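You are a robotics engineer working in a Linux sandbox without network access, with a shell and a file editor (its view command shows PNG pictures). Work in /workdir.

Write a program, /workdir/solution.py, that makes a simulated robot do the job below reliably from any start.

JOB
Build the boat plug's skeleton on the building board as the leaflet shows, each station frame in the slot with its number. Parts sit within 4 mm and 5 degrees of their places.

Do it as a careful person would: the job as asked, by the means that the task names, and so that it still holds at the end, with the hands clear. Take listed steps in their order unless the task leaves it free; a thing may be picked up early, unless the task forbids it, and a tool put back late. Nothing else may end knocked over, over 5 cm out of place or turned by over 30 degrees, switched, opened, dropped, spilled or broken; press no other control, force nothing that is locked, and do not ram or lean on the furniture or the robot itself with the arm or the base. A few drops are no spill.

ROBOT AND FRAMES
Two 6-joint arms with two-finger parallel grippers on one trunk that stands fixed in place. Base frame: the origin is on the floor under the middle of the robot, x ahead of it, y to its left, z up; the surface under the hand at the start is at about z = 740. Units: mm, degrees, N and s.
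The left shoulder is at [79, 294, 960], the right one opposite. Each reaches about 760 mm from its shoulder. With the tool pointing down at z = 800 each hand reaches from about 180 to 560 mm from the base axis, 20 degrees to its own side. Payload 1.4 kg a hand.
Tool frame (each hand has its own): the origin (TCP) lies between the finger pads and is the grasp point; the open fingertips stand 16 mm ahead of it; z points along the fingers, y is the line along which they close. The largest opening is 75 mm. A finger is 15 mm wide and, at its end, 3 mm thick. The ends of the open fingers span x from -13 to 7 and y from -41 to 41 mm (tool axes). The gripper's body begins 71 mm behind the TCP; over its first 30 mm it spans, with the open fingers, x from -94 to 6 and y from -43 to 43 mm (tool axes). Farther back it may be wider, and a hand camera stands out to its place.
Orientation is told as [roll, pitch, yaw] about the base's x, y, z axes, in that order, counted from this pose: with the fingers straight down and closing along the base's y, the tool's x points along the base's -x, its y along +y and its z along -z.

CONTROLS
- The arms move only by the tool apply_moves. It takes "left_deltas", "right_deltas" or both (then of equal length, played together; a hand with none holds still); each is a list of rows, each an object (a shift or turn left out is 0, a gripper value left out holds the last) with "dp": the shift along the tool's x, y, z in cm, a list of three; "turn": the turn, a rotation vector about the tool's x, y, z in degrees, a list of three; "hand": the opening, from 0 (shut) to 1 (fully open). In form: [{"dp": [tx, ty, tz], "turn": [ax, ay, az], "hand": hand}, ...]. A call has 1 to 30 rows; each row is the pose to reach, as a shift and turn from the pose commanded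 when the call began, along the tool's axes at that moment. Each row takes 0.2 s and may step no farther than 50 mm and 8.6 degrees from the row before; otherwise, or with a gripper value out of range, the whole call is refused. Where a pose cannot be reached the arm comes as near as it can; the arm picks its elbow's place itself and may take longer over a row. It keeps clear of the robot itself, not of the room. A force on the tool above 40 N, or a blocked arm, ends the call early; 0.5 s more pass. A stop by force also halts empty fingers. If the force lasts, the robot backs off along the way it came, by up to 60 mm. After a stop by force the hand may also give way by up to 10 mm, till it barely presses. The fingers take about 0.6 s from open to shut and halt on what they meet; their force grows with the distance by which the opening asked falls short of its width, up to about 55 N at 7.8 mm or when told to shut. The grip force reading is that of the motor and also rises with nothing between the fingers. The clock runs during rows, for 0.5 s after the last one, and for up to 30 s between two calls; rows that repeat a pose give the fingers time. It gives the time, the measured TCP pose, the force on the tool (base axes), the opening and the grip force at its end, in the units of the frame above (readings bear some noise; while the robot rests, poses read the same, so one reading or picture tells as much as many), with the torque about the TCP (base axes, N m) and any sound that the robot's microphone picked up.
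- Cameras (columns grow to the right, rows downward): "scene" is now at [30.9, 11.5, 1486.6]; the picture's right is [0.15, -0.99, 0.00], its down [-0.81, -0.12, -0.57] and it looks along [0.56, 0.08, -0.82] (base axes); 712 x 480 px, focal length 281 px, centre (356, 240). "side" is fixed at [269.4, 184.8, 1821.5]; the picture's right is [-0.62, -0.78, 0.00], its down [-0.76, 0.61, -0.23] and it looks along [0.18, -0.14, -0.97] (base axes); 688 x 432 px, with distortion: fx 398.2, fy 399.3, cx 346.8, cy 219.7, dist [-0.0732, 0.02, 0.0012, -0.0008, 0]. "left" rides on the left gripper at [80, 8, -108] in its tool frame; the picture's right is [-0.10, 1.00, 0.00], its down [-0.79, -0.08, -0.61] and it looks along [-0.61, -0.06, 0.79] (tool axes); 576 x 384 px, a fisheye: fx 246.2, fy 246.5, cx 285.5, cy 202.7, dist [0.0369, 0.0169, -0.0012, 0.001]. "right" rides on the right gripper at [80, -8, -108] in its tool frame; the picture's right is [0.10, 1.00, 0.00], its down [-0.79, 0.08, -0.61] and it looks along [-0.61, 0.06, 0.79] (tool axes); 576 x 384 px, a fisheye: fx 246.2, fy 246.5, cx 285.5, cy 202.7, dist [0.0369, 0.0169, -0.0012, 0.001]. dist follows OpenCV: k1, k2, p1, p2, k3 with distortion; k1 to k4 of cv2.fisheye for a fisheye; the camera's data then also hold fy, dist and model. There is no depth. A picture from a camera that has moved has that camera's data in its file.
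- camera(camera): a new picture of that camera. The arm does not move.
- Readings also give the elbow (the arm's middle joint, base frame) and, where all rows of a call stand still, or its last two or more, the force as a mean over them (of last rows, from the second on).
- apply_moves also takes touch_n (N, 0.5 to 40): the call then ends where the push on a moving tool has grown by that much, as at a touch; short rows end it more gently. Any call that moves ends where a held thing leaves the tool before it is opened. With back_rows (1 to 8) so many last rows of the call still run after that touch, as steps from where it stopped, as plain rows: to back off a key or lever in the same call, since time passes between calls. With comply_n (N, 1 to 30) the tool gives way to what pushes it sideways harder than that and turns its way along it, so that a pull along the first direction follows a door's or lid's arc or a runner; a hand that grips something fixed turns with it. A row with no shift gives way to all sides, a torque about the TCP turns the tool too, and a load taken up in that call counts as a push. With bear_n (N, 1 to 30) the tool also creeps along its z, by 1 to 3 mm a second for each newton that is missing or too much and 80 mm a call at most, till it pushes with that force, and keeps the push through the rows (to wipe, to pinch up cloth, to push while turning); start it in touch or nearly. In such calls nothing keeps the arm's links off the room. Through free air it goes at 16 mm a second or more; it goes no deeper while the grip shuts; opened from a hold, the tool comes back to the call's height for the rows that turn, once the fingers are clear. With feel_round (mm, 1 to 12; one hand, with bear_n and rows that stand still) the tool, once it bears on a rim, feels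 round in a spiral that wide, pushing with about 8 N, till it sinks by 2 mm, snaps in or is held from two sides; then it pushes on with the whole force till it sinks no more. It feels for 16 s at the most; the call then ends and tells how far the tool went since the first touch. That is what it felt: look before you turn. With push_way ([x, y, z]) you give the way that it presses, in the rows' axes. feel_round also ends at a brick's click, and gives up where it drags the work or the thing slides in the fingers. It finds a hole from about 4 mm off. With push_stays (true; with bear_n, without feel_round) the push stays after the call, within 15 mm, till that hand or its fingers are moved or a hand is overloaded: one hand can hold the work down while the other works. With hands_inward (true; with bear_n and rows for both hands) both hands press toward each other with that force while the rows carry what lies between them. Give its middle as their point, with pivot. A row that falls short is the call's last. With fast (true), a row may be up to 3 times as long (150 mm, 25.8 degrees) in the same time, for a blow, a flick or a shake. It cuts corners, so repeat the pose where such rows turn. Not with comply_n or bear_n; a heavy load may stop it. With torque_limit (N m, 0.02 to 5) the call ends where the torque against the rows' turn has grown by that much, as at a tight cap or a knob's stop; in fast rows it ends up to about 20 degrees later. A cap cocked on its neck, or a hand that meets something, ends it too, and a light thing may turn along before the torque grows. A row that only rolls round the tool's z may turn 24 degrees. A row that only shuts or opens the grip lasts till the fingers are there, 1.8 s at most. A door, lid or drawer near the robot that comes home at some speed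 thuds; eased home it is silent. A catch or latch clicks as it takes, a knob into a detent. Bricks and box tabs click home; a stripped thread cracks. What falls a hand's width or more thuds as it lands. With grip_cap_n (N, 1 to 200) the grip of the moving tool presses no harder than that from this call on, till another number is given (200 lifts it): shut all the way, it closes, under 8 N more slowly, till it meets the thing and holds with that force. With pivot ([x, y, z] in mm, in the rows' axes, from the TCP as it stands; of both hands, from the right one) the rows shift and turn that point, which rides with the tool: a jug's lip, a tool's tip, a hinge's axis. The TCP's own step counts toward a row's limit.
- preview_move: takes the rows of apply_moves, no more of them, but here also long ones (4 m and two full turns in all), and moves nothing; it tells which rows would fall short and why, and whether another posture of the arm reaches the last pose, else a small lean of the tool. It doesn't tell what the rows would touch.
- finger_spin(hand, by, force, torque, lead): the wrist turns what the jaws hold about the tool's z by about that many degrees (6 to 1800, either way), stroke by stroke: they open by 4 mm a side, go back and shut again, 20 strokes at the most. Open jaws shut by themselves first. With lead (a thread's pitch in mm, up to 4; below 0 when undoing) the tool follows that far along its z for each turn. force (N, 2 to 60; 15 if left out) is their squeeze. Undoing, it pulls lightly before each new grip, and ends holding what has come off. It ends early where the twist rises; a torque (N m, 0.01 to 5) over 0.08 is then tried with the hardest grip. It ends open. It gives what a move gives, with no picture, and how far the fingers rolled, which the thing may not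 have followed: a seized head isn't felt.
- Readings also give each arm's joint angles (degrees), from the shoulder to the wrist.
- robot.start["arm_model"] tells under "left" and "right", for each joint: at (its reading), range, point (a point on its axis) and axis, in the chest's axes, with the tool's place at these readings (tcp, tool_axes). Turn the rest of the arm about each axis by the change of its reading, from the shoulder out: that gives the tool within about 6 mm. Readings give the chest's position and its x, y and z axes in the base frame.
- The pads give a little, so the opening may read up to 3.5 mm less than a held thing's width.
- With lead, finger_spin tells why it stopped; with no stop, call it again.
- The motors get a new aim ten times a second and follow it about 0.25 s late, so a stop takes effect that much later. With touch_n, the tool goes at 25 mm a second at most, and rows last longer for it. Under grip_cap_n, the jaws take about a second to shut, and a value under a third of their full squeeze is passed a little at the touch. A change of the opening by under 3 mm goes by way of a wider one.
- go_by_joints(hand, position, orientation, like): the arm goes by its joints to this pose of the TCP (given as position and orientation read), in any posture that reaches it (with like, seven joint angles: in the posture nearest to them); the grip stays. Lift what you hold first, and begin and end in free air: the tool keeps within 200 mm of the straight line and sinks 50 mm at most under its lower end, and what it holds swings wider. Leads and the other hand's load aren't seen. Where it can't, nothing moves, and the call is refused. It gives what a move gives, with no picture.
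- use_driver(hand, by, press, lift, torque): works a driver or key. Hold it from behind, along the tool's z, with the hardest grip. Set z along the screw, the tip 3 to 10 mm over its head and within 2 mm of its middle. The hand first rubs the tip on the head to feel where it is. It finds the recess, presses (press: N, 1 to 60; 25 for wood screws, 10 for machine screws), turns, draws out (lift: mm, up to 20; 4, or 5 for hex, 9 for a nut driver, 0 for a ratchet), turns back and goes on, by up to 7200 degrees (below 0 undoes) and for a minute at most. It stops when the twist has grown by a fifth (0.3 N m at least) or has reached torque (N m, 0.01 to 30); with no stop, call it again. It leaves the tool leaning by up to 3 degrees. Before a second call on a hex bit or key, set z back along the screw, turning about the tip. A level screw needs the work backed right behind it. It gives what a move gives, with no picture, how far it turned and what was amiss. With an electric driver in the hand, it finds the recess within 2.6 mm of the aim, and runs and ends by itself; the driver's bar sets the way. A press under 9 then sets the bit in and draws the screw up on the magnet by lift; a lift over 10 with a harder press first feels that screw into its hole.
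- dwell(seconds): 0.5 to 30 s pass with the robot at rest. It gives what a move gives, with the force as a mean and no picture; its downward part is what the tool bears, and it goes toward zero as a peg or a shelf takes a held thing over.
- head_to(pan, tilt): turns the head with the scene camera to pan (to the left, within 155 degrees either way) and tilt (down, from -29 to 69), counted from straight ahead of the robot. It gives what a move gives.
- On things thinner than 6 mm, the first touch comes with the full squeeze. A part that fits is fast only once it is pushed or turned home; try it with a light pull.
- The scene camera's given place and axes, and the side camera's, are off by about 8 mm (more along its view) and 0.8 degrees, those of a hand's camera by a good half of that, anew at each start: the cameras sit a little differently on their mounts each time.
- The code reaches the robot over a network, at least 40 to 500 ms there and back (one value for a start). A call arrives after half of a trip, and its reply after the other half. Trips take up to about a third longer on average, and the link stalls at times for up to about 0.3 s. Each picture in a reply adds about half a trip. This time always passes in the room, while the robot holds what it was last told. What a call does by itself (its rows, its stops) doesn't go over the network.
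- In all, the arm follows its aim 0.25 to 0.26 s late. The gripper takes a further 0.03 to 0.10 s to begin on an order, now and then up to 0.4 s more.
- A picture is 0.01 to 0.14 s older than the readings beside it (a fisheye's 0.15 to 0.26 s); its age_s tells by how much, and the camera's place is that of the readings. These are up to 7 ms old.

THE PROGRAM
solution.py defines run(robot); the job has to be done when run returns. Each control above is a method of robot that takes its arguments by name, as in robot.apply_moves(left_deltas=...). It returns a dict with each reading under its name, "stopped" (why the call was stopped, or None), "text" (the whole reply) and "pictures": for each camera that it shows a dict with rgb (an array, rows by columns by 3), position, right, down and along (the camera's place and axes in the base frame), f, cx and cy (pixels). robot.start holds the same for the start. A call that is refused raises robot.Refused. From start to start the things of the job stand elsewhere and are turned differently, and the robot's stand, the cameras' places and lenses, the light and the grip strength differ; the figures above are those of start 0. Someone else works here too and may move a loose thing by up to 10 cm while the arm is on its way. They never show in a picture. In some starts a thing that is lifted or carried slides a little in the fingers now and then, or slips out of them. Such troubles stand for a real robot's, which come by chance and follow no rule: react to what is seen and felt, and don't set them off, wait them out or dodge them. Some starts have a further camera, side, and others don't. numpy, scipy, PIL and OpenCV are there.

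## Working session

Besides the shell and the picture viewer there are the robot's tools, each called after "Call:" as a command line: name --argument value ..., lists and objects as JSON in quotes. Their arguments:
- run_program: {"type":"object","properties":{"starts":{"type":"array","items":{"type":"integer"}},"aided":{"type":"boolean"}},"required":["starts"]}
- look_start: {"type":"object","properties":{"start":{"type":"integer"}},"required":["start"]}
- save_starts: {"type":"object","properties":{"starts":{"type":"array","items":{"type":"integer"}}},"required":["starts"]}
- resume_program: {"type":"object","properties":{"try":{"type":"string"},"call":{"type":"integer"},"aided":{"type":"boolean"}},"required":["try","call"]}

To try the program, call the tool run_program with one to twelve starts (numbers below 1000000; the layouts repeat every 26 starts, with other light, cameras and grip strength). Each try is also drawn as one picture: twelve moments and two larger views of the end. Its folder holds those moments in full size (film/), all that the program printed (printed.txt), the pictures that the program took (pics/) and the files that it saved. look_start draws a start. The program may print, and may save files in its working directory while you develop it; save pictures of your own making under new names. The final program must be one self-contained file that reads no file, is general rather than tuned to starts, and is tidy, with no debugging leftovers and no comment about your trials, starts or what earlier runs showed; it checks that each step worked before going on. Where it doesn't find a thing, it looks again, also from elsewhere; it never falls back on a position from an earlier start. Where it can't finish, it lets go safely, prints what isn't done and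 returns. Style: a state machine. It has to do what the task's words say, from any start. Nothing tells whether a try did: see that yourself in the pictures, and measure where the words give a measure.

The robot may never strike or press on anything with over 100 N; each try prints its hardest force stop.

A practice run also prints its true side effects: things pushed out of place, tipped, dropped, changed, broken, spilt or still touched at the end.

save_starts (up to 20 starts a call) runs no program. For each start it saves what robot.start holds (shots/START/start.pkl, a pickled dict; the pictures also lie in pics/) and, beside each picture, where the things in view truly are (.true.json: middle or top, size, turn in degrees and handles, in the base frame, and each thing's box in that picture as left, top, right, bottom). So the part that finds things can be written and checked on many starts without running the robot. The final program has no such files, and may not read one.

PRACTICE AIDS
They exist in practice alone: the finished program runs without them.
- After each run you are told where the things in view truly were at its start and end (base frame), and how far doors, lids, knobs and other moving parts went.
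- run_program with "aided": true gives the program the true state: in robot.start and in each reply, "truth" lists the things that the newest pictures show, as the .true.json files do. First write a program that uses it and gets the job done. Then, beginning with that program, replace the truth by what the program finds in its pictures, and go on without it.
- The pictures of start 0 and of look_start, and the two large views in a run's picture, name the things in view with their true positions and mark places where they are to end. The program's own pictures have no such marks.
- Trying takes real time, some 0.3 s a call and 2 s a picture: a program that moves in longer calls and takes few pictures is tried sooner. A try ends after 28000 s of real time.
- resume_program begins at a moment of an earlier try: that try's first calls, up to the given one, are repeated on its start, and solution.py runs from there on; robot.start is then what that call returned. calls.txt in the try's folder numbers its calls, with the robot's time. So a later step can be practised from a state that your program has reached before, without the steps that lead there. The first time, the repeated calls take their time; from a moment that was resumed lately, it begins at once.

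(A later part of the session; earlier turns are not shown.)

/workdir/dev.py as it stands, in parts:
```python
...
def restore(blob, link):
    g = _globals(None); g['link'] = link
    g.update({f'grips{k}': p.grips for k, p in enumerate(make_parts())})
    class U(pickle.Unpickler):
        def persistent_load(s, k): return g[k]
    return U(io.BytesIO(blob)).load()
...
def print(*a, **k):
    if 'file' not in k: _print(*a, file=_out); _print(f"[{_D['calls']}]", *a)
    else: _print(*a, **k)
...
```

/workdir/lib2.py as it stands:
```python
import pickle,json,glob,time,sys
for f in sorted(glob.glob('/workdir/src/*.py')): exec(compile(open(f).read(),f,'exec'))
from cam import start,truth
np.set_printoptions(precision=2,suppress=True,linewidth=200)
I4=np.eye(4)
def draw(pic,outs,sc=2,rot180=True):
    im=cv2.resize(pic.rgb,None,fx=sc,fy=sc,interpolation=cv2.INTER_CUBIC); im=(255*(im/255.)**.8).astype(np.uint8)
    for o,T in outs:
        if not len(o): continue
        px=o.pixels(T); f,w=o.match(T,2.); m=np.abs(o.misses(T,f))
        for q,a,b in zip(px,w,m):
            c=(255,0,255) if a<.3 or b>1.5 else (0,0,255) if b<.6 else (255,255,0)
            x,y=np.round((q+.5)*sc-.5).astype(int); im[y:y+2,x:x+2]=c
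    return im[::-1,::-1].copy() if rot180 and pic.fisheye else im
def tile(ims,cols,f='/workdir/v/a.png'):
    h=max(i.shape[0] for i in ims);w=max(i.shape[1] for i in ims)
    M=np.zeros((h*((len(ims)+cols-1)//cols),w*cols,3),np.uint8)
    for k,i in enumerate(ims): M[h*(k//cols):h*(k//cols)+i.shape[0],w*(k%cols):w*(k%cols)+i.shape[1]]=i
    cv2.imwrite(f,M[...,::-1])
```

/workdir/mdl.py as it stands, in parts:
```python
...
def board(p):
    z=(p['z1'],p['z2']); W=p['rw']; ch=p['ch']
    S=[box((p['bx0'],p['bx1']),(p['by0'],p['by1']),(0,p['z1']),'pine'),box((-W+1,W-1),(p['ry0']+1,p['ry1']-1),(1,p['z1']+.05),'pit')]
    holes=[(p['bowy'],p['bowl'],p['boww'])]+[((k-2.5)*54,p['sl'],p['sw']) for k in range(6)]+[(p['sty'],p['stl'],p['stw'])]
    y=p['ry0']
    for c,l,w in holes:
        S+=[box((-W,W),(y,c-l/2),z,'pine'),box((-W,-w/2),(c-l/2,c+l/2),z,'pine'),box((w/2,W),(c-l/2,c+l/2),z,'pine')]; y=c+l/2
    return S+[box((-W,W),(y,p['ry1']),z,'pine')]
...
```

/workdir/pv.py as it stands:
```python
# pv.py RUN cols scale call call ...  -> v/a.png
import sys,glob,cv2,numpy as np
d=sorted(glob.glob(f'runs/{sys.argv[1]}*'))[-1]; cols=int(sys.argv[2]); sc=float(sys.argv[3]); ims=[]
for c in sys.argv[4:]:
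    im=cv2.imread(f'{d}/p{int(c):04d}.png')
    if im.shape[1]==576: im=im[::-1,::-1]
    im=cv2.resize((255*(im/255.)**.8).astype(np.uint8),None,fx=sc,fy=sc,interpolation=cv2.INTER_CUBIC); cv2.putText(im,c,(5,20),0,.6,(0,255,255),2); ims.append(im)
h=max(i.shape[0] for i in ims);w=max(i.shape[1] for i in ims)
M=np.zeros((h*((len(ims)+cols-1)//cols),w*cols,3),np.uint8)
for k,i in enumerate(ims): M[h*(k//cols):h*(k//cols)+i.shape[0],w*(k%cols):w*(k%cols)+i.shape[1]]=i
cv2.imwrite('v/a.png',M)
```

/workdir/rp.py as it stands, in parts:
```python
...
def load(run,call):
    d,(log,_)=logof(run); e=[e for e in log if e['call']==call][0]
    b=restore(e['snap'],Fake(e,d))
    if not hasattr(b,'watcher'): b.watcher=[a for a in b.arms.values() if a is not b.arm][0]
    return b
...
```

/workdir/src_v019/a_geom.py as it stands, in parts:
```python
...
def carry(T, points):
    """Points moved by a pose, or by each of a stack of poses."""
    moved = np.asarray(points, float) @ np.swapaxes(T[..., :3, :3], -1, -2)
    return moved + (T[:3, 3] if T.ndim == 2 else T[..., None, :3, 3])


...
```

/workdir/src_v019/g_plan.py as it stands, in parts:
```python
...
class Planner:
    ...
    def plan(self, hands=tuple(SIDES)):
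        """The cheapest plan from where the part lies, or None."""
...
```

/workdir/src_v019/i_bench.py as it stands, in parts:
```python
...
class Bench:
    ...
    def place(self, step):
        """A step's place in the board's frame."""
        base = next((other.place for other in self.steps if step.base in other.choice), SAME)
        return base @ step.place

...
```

View /workdir/v/a.png

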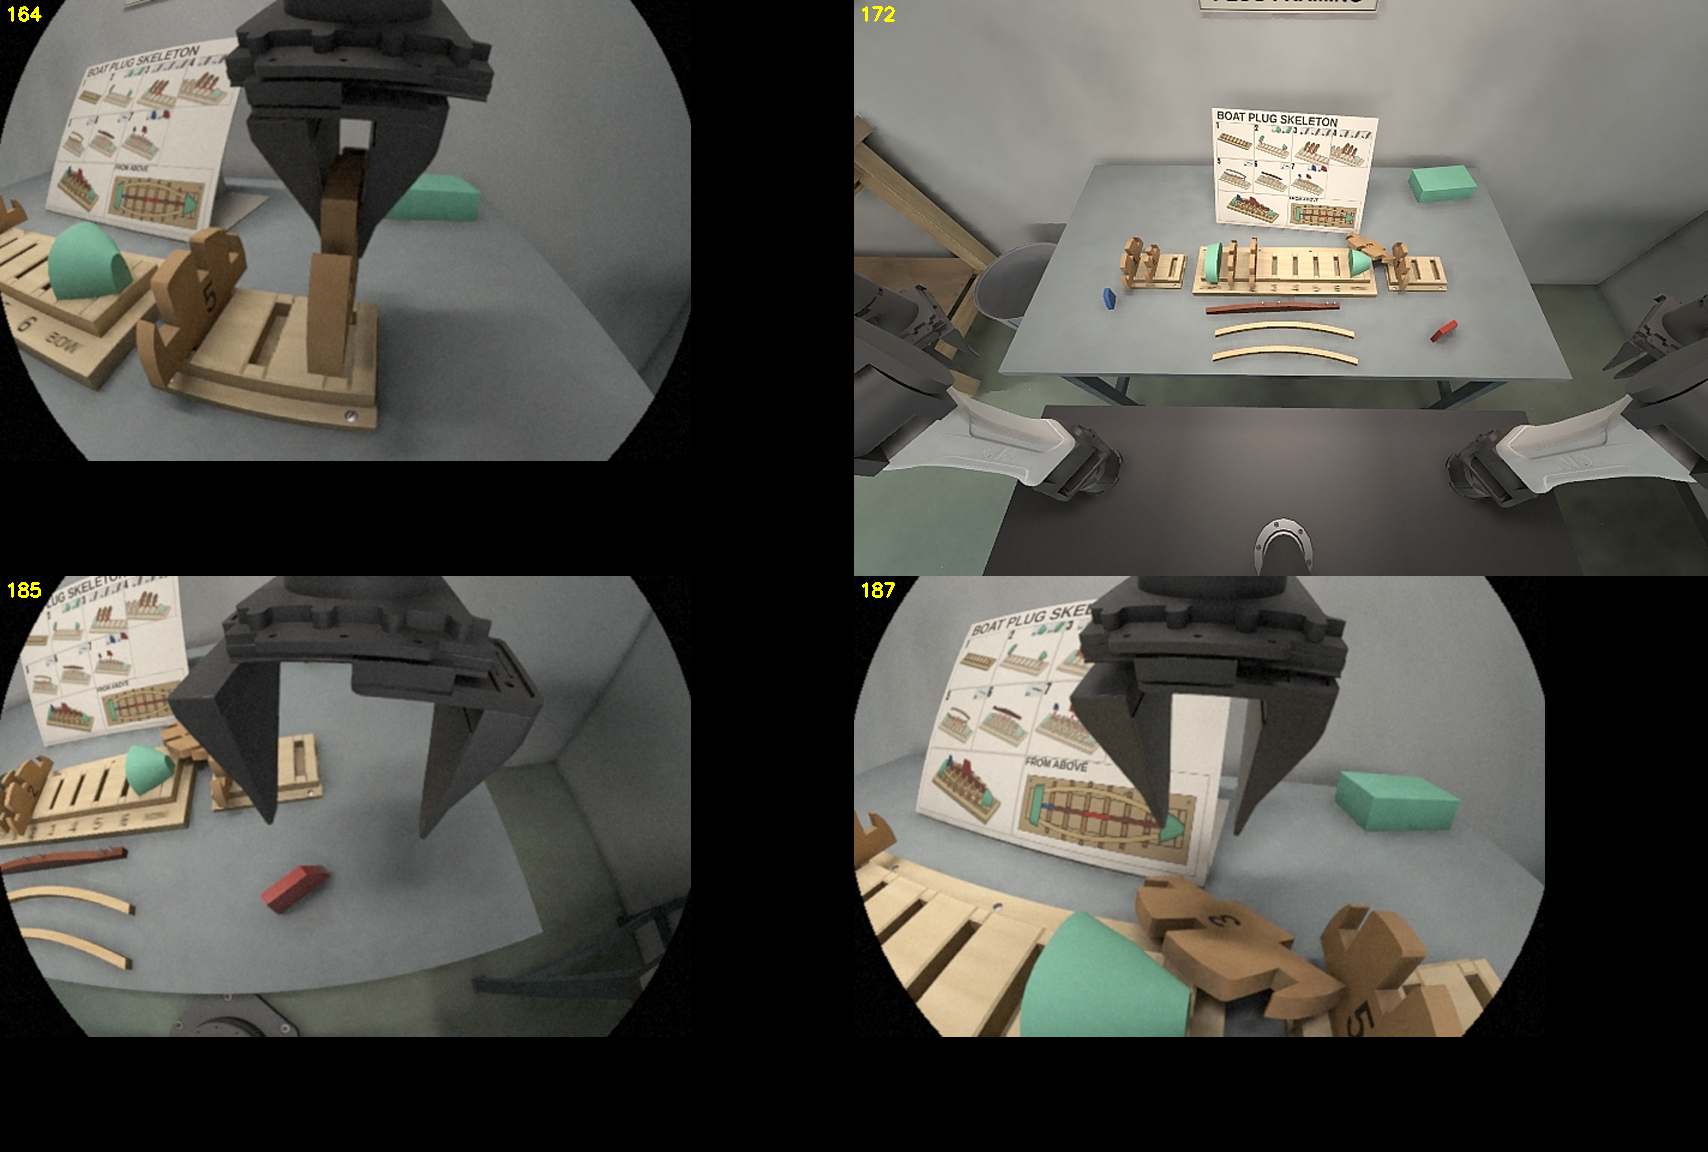

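```bash
cd /workdir && grep -n "plan\|Setback\|confirm\|STOP\|settle" runs/019_start3/dev.txt | cut -c1-200 | head -40; ls runs/019_start3/p0*.png | tr '\n' ' ' | sed 's/runs.019_start3.//g'; grep -h "plan " runs/019_start*/dev.txt runs/018_start*/dev.txt | awk '{c=$0; sub(/.*(left|right) /,"",c); split(c,a," "); if (a[1]>30) print}' | cut -c1-120 | head -30
```

```text
24:    plan bow block right 10.7 final [ 208 -340  787][-14   0 -79] [ 429 -198  805][ 0  0 -1]
27:    p38 confirm bow block 0.92/96 [-2.33 -2.43  0.89 -0.58  0.08  0.08] sd[0.25 0.29 0.46 0.27 0.37 0.19] | 0.22/106 [-13.26   1.23   0.1   -0.07   0.31  -6.73] sd[0.71 0.32 0.86 0.4  0.41 0.95]
29:    settle right dq [ 0.04  0.07 -0.15  0.11 -0.01  0.33] d [0.74 0.04 0.14] F [0.9, 0.2, -1.0]
30:    STOPPED stopped in row 9 (right hand): the held thing left the tool; the commanded pose is now the measured one
31:Setback: the right arm stopped short (stopped in row 9 (right hand): the held thing left the tool; the commanded pose is now the measured one).
39:    plan bow block right 19.5 final [ 202 -344  787][  0  10 -38] [ 430 -198  804][ 0 10 -1]
42:    p49 confirm bow block 0.84/112 [-1.54 -0.01  0.06 -0.05 -0.12 -0.39] sd[0.17 0.19 0.3  0.23 0.31 0.28] | 0.11/100 [-0.18  1.82  0.02 -0.02 -0.    4.47] sd[0.81 0.49 0.65 0.32 0.32 1.57]
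44:    settle right dq [ 0.13  0.02  0.09 -0.07  0.09 -0.04] d [-0.42  0.27 -0.31] F [-0.5, 0.1, -0.6]
45:Setback: the fingers missed the bow block.
53:    plan bow block right 19.3 final [ 199 -343  787][  0  10 -18] [ 430 -198  804][ 0 10 -1]
56:    p59 confirm bow block 0.89/111 [-2.37  0.23  0.33 -0.03 -0.    0.16] sd[0.18 0.19 0.28 0.22 0.3  0.26] | 0.16/77 [-0.12  0.95  0.01 -0.    0.    5.79] sd[0.74 0.49 0.57 0.31 0.32 1.3 ]
58:    settle right dq [-0.19 -0.01  0.08  0.03  0.03 -0.04] d [-0.83 -0.4  -0.02] F [-0.8, 0.4, 0.1]
59:Setback: the fingers missed the bow block.
67:    plan bow block right 19.4 final [ 201 -350  787][  0  10 -34] [ 430 -198  804][ 0 10 -1]
70:    p69 confirm bow block 0.92/71 [ 0.32 -0.94 -0.14 -0.08  0.03 -0.86] sd[0.17 0.27 0.4  0.23 0.31 0.23] | 0.11/58 [ 2.5  -5.56  0.    0.04  0.01  7.  ] sd[0.5  0.35 0.52 0.31 0.32 1.82]
72:    settle right dq [ 0.23  0.14 -0.26  0.14  0.11 -0.06] d [ 0.92 -0.09  0.17] F [-1.8, 0.1, 0.7]
73:Setback: the fingers missed the bow block.
81:    plan bow block right 22.4 final [ 200 -352  787][  0  10 -34] [ 430 -198  804][ 0 10 -1]
84:    p79 confirm bow block 0.87/73 [-1.08  0.09 -0.11 -0.05 -0.01  0.41] sd[0.18 0.26 0.39 0.23 0.31 0.25] | 0.10/97 [ 4.98 -6.28  0.01  0.04  0.03  4.56] sd[0.53 0.34 0.48 0.29 0.31 0.99]
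86:    settle right dq [ 0.04  0.04  0.03  0.04 -0.02  0.13] d [-0.3   0.43 -0.08] F [-0.1, 0.7, 0.5]
87:Setback: the fingers missed the bow block.
p0008.png p0011.png p0013.png p0015.png p0017.png p0022.png p0024.png p0026.png p0028.png p0030.png p0034.png p0038.png p0047.png p0049.png p0057.png p0059.png p0067.png p0069.png p0077.png p0079.png     plan keel batten right 33.2 RELAY [383 -70 761][  0 -10  91] [275 139 761][  0 -10  60]
```

```bash
cd /workdir && python3 pv.py 019_start3 3 0.9 38 47 49 59 69 79; grep -n -i "width" runs/019_start3/calls.txt | head -3; sed -n '48,54p' runs/019_start3/calls.txt | cut -c1-300; python3 - <<'E'
import pickle
log,_=pickle.load(open('runs/019_start3/log.pkl','rb'))
for e in log:
    if e['call'] in (38,47,49,59,69,79):
        for t in e['truth']:
            if 'bow' in t['name']: print(e['call'],t)
E
```

```text
48 92.3 s apply_moves
49 92.4 s camera
50 93.6 s apply_moves
51 98.0 s apply_moves
52 100.0 s apply_moves
53 101.0 s apply_moves
54 102.6 s apply_moves
38 {'name': 'bow block', 'centre': [218.0, -337.0, 773.0], 'size': [50.0, 74.0, 67.0], 'yaw': -169.0, 'tilt': 0, 'foot_top_z': [740.0, 807.0]}
47 {'name': 'bow block', 'centre': [212.0, -340.0, 773.0], 'size': [50.0, 74.0, 67.0], 'yaw': -168.0, 'tilt': 0, 'foot_top_z': [740.0, 807.0]}
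49 {'name': 'bow block', 'centre': [212.0, -340.0, 773.0], 'size': [50.0, 74.0, 67.0], 'yaw': -168.0, 'tilt': 0, 'foot_top_z': [740.0, 807.0]}
59 {'name': 'bow block', 'centre': [209.0, -339.0, 773.0], 'size': [50.0, 74.0, 67.0], 'yaw': -147.0, 'tilt': 0, 'foot_top_z': [740.0, 807.0]}
69 {'name': 'bow block', 'centre': [211.0, -348.0, 773.0], 'size': [50.0, 74.0, 67.0], 'yaw': -144.0, 'tilt': 0, 'foot_top_z': [740.0, 807.0]}
79 {'name': 'bow block', 'centre': [211.0, -349.0, 773.0], 'size': [50.0, 74.0, 67.0], 'yaw': -143.0, 'tilt': 0, 'foot_top_z': [740.0, 807.0]}
```

View /workdir/v/a.png

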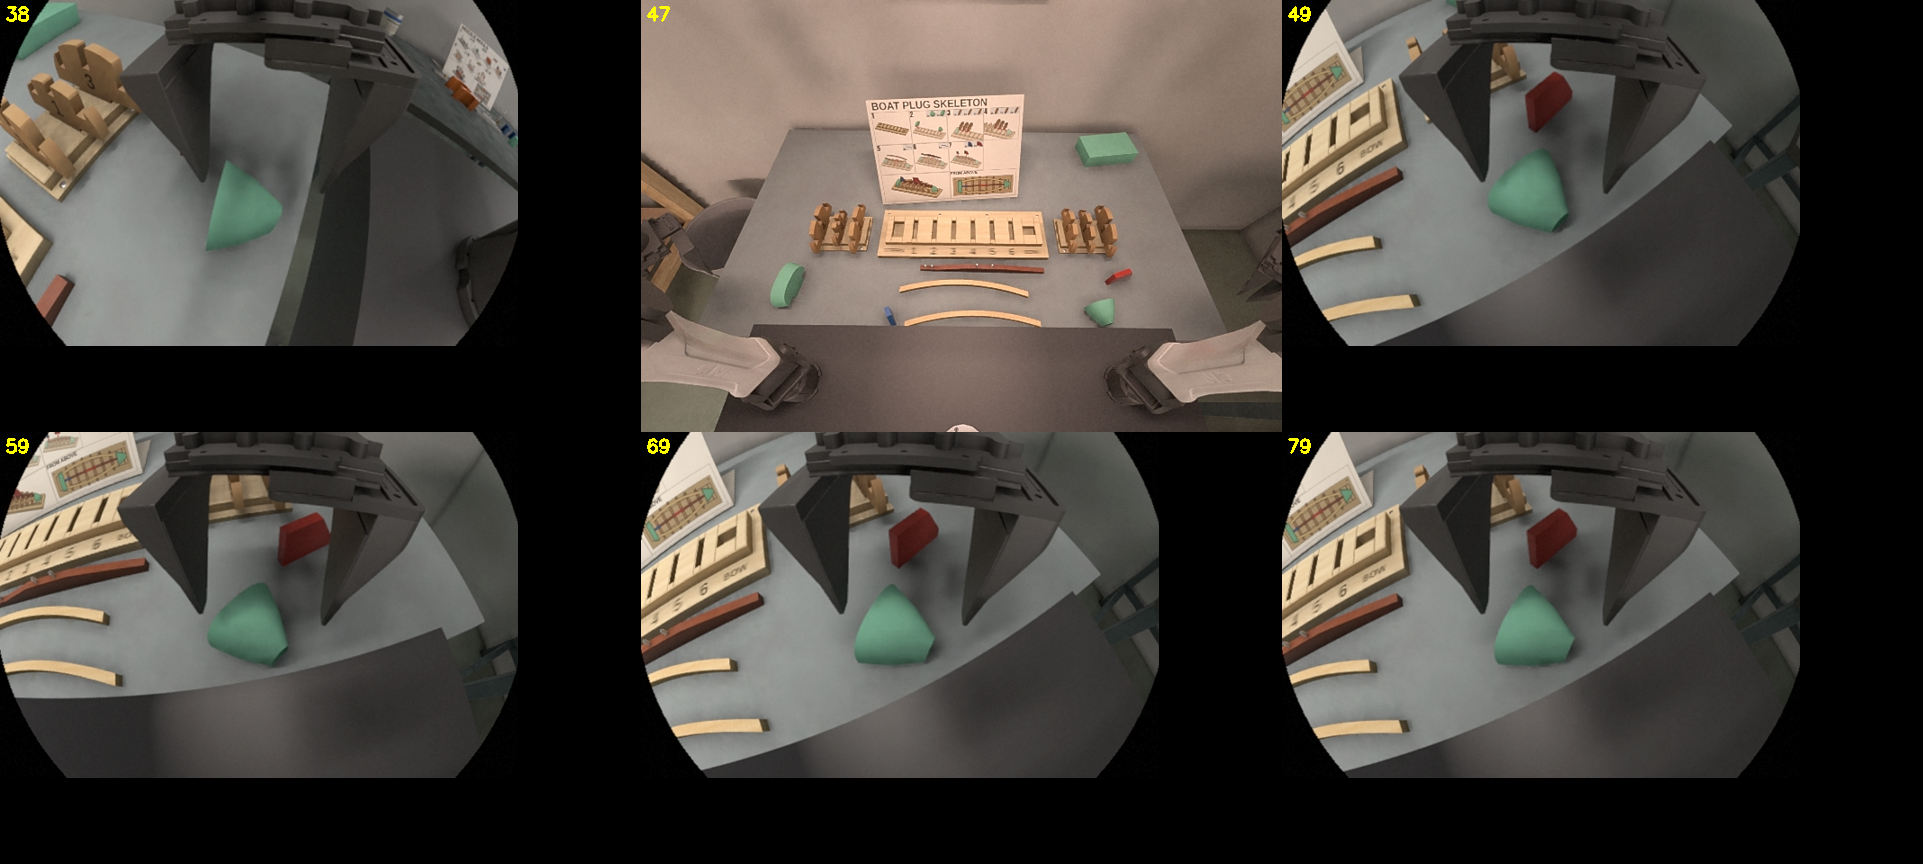

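```bash
cd /workdir
cat > q3.py <<'E'
exec(open('rp.py').read())
import sys,collections
R=collections.defaultdict(list)
for d in sorted(glob.glob(f'runs/{sys.argv[1]}*')):
    log,snaps=pickle.load(open(d+'/log.pkl','rb'))
    for (c,s),blob in snaps.items():
        if s in('insert','set_down'):
            b=restore(blob,None); R[b.plan.part.name+('' if s=='insert' else ' relay')].append(int(b.arm.aim[2]))
for k,v in R.items(): print(k,sorted(v))
E
python3 q3.py 019; grep -n "STOP\|Setback" runs/019_start17/dev.txt | cut -c1-250 | head; n=$(grep -n "STOP" runs/019_start17/dev.txt | head -1 | cut -d: -f1); sed -n "$((n-22)),$((n+3))p" runs/019_start17/dev.txt | cut -c1-200
```

```text
bow block [45, 48, 49, 52, 57, 59, 59, 61, 61, 62, 62]
stern block [39, 47, 50, 51, 52, 54, 57, 57, 58, 59, 67]
frame 1 relay [123, 127]
frame 1 [39, 40, 40, 42, 45, 47, 48, 49, 52, 52, 53, 88, 88]
frame 2 [35, 45, 54, 56, 57, 57, 60, 61, 62, 62, 64]
stern block relay [116, 125, 128, 133]
frame 3 [36, 41, 44, 44, 46, 49, 55, 64, 65]
frame 4 [43, 44, 47, 48, 48, 49, 55, 56, 64, 67]
frame 5 relay [111]
frame 5 [40, 45, 46, 52, 55, 58, 60, 61, 61]
frame 6 relay [106, 121, 123, 131]
frame 6 [37, 37, 41, 42, 43, 77, 77, 77, 78, 81]
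stringer [31, 33, 33, 34, 35, 37, 38, 40, 41, 54, 59, 60, 65, 69, 70, 70, 72, 80, 88]
keel batten [35, 40, 43, 51, 53, 53, 54, 54, 56, 56, 58]
rudder [38, 53, 53, 56, 56, 62, 63, 64, 68, 74, 80, 80]
fin relay [120, 120]
fin [44, 45, 48, 49, 49, 50, 50, 52, 54, 54, 55, 58, 58, 58, 58, 59, 59, 60, 62, 62]
bow block relay [131, 140]
frame 4 relay [113]
frame 2 relay [122]
155:    STOPPED stopped in row 8 (left hand): the force on the tool passed its limit at 90 N (the readings are from after the stop); the commanded pose is now the measured one
157:Setback: the board is not to be seen.
159:    STOPPED stopped in row 3 (left hand): the arm was blocked; the commanded pose is now the measured one
160:Setback: the right arm stopped short (stopped in row 3 (left hand): the arm was blocked; the commanded pose is now the measured one).
162:    STOPPED stopped in row 3 (left hand): the force on the tool passed its limit at 46 N (the readings are from after the stop); the commanded pose is now the measured one
163:Setback: the right arm stopped short (stopped in row 3 (left hand): the force on the tool passed its limit at 46 N (the readings are from after the stop); the commanded pose is now the measured one).
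165:    STOPPED stopped in row 3 (left hand): the force on the tool passed its limit at 74 N (the readings are from after the stop); the commanded pose is now the measured one
166:Setback: the right arm stopped short (stopped in row 3 (left hand): the force on the tool passed its limit at 74 N (the readings are from after the stop); the commanded pose is now the measured one).
168:    STOPPED stopped in row 2 (left hand): the force on the tool passed its limit at 40 N (the readings are from after the stop); the commanded pose is now the measured one
169:Setback: the right arm stopped short (stopped in row 2 (left hand): the force on the tool passed its limit at 40 N (the readings are from after the stop); the commanded pose is now the measured one).
[113] t=250 grasp frame 2 cpu=17 real=286
    settle left dq [-0.06 -0.14 -0.05 -0.1  -0.1   0.02] d [1.1  0.12 1.06] F [-3.1, 1.1, 0.3]
    p118 load 0.68/237 [ 0.09  0.1   0.05  0.71  0.   -0.22] sd[0.11 0.32 0.12 0.24 0.09 0.13]
    TRUTH second s est-true [-0.5  1.   0.1] tilt 1 0.7 yaw -0.1 w 11.6
[118] t=261 carry frame 2 cpu=17 real=299
[119] t=266 watch frame 2 cpu=18 real=305
    outlook [ 511 -127  884][ 15 -28  13]
[121] t=274 align frame 2 cpu=19 real=317
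    p122 board 0.82/1124 [ 4.72 -1.56  3.55 -0.3  -0.75  0.1 ] sd[0.13 0.09 0.15 0.07 0.11 0.05]
    p122 load 0.57/220 [-0.    0.32 -0.02 -0.05 -0.02 -0.32] sd[0.13 0.32 0.14 0.24 0.09 0.13]
    TRUTH second s est-true [-1.  -0.7  0.1] tilt 3 1.4 yaw -0.9 w 11.6
    p123 board 0.89/587 [-1.41  1.83 -0.79  0.15  0.2   0.05] sd[0.15 0.11 0.19 0.07 0.08 0.07]
    p123 side 0.89/113 [ 3.63  0.05 -1.07 -0.07 -3.64  0.43] sd[0.19 0.45 0.21 0.38 0.21 0.35] TRUTH second s est-true [ 0.3 -0.6 -1. ] tilt 3 2.5 yaw -0.5
    >>>> at [-3.11  1.76 20.73  0.65 -2.47 -0.53] F [2.9, -1.9, -1.0]
    settle left dq [-0.01  0.22  0.03 -0.22 -0.05 -0.1 ] d [ 0.25 -0.11 -1.94] F [-0.4, -0.2, 0.4]
[124] t=279 insert frame 2 cpu=19 real=328
    p126 board 0.85/1115 [ 4.07 -2.25  0.31  0.01  0.31  0.02] sd[0.15 0.09 0.15 0.07 0.19 0.05]
    p126 load 0.62/231 [-0.05 -0.36  0.02 -0.33  0.06  0.1 ] sd[0.11 0.33 0.12 0.25 0.09 0.14]
    TRUTH second s est-true [-0.  -0.2 -0.9] tilt 0 0.7 yaw 0.0 w 11.6
    p127 board 0.89/583 [-0.12  0.17 -0.11 -0.    0.01  0.  ] sd[0.14 0.1  0.16 0.05 0.08 0.06]
    p127 side 0.78/125 [-0.21 -0.06  0.4  -0.03  0.58  0.11] sd[0.21 0.47 0.21 0.39 0.22 0.36] TRUTH second s est-true [ 0.1 -0.2 -0.5] tilt 0 0.6 yaw 0.1
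    >>>> at [-5.01  1.43 18.26 -0.56  0.19  0.13] F [5.1, -1.8, 5.1]
    STOPPED stopped in row 8 (left hand): the force on the tool passed its limit at 90 N (the readings are from after the stop); the commanded pose is now the measured one
    p129 board 0.18/1395 [-14.77  -1.2   -6.16   0.59   1.97  -0.63] sd[0.2  0.2  0.36 0.19 0.34 0.11]
Setback: the board is not to be seen.
[129] t=288 recover frame 2 cpu=20 real=346
```

```bash
cd /workdir && cat summ.py | head -50; cat > fin.py <<'E'
# true offsets of slender and pinned parts over time
exec(open('rp.py').read())
import sys,re
for d in sorted(glob.glob(f'runs/{sys.argv[1]}*')):
    log,snaps=pickle.load(open(d+'/log.pkl','rb'))
    if not log[-1]['truth']: continue
    B=None; out=[]
    for (c,s),blob in snaps.items():
        if s in('release','inspect'):
            b=restore(blob,None); p=b.plan.part
            if not b.plan.final or not (p.slender or p.name in('fin','rudder')): continue
            x,y=b.bench.board[:2,3]; W=np.array([440+50*round((x-440)/50),50*round(y/50),740.])
            e=[e for e in log if e['call']<=c][-1] if s=='release' else [e for e in log if e['call']>c][0]
            want=carry(b.bench.place(b.step),p.shape.middle)
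            t=min(e['truth'],key=lambda t:np.linalg.norm(t['centre']-W-want))
            o=t['centre']-W-want
            out.append((p.name[-6:]+' ' if s=='release' else '>')+f'{o[0]:.0f},{o[1]:.1f},{o[2]:.0f}'+('' if s=='release' else ' |'))
    print(d[-7:],' '.join(out))
E
python3 fin.py 019; python3 fin.py 018; grep -h "FINAL \(keel\|stri\)" runs/019_start1[356]/dev.txt
```

```text
# summ.py RUNPREFIX: per part: number of inserts, looks, final offset
import sys,glob,re
for d in sorted(glob.glob(f'runs/{sys.argv[1]}*')):
    try: L=open(d+'/dev.txt').read().splitlines()
    except: continue
    out=[];n=a=r=0;f=''
    for l in L:
        if ' insert ' in l and l[0]=='[': n+=1
        if '>>>> at' in l: a+=1
        if 'RELAY' in l: r+=1
        if 'Setback' in l or 'STOPPED' in l: out.append('{'+l.strip()[:70]+'}')
        m=re.search(r'FINAL (.*?) \[(.*)\]',l)
        if m:
            v=[float(x) for x in m[2].split()]
            nm=m[1].replace('frame ','f').replace(' block','').replace('keel ','')[:4]
            out.append(f"{nm}:{'R'*r}{n}/{a-n}({max(map(abs,v[:3])):.1f},{max(map(abs,v[3:])):.1f})"); n=a=r=0
    print(d[5:],' '.join(out))
_start0 
_start1 ringer 0,1.6,0 >0,1.6,0 | ringer -0,0.6,0 >-0,0.6,0 | batten 0,2.0,0 >0,2.0,0 | rudder 0,-0.6,0 >0,-0.6,0 | fin -1,0.0,1 >0,0.0,0 |
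start10 ringer 0,0.6,0 >0,0.6,0 | ringer -0,0.6,0 >1,0.6,0 | batten 0,0.0,0 >0,0.0,0 | rudder 1,-1.6,0 >1,-1.6,0 | fin 1,0.0,1 >1,0.0,0 |
start13 ringer 1,-0.4,0 >0,-0.4,0 | ringer -0,-1.4,0 >1,-1.4,0 | batten 1,-1.0,0 >1,-1.0,0 | rudder 1,-2.6,0 >1,-2.6,0 | fin 1,-1.0,0 >1,-1.0,0 |
start14 ringer -1,0.6,0 >0,0.6,0 | ringer -0,-0.4,0 >-0,-0.4,0 | batten 1,-2.0,0 >1,-2.0,0 | rudder 0,-2.6,0 >0,-2.6,0 | rudder -1,-2.6,2 >-1,-1.6,0 | fin 0,0.0,1 >0,0.0,0 |
start15 ringer 0,-0.4,0 >0,-1.4,0 | ringer 1,-0.4,0 >1,-1.4,0 | batten 0,0.0,0 >1,0.0,0 | rudder 1,-2.6,0 >1,-3.6,0 | fin 1,-3.0,1 >0,-3.0,0 |
start16 ringer 1,-1.4,0 >0,-1.4,0 | ringer -0,2.6,0 >1,2.6,0 | batten 0,0.0,0 >1,0.0,0 | rudder 1,-0.6,0 >1,-0.6,0 | fin 0,1.0,0 >0,1.0,0 |
start17 
_start3 
_start5 ringer 0,1.6,0 >0,1.6,0 | ringer -0,1.6,0 >-0,1.6,0 | batten 0,1.0,0 >1,1.0,0 | rudder 0,1.4,0 >0,1.4,0 | fin 0,1.0,1 >0,1.0,0 |
_start7 ringer -1,-0.4,0 >-1,-0.4,0 | ringer -0,-0.4,0 >-0,0.6,0 | batten 0,0.0,0 >0,1.0,0 | rudder -1,-1.6,0 >0,-1.6,0 | rudder 1,-1.6,0 >1,-1.6,0 | fin 2,1.0,1 >0,1.0,0 | fin 2,0.0,1 >0,0.0,0 |
_start9 ringer 1,1.6,0 >0,1.6,0 | ringer 1,-0.4,0 >1,-0.4,0 | batten -1,1.0,0 >-1,1.0,0 | rudder 1,0.4,0 >0,-0.6,0 | fin 1,0.0,1 >1,0.0,0 |
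start11 ringer 0,1.6,0 >0,1.6,0 | ringer 1,-1.4,0 >1,-1.4,0 | batten 0,2.0,0 >0,2.0,0 | rudder -1,1.4,0 >-1,1.4,0 | fin 1,2.0,0 >1,2.0,0 |
start12 ringer 1,-0.4,0 >1,-0.4,0 | ringer 1,-0.4,0 >1,0.6,0 | batten 0,0.0,0 >1,0.0,0 | rudder -1,-0.6,0 >-1,-0.6,0 | fin 1,0.0,1 >1,0.0,0 |
_start2 ringer 1,1.6,0 >1,2.6,0 | ringer -1,1.6,0 >-1,1.6,0 | batten 0,-1.0,0 >0,-1.0,0 | rudder 0,-2.6,0 >-1,-2.6,0 | fin 0,0.0,2 >0,-1.0,1 |
_start4 ringer -1,-0.4,0 >-1,-0.4,0 | ringer -0,2.6,0 >-0,2.6,0 | batten 0,4.0,0 >0,2.0,0 | rudder -1,2.4,0 >-1,1.4,0 | fin 0,3.0,1 >-1,3.0,0 |
_start6 ringer 1,-1.4,0 >0,-1.4,0 |
_start8 ringer 0,-0.4,0 >0,-0.4,0 | ringer -1,1.6,2 >-1,1.6,0 | batten 0,0.0,2 >0,0.0,0 | rudder 0,-0.6,0 >-1,-0.6,0 | fin 0,0.0,1 >0,0.0,0 |
    >>>> FINAL stringer [ 0.11 -0.53  0.44  0.04 -0.75 -0.03]
    >>>> FINAL stringer [ 0.05  0.66  0.69  0.12  0.16 -0.02]
    >>>> FINAL keel batten [ 0.62 -0.68  0.44 -0.01 -0.69 -0.01]
    >>>> FINAL stringer [ 0.34 -1.07  0.27 -0.07 -0.22 -0.02]
    >>>> FINAL stringer [-0.22  0.45  0.61  0.09  0.14  0.01]
    >>>> FINAL keel batten [ 0.7   0.66  0.16 -0.11  0.1   0.05]
    >>>> FINAL stringer [ 0.03 -0.85  0.41  0.02 -0.5  -0.04]
    >>>> FINAL stringer [-0.48 -0.93  0.74 -0.04  0.42  0.07]
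    >>>> FINAL keel batten [ 0.45 -1.02  0.25  0.11 -0.14  0.02]
```

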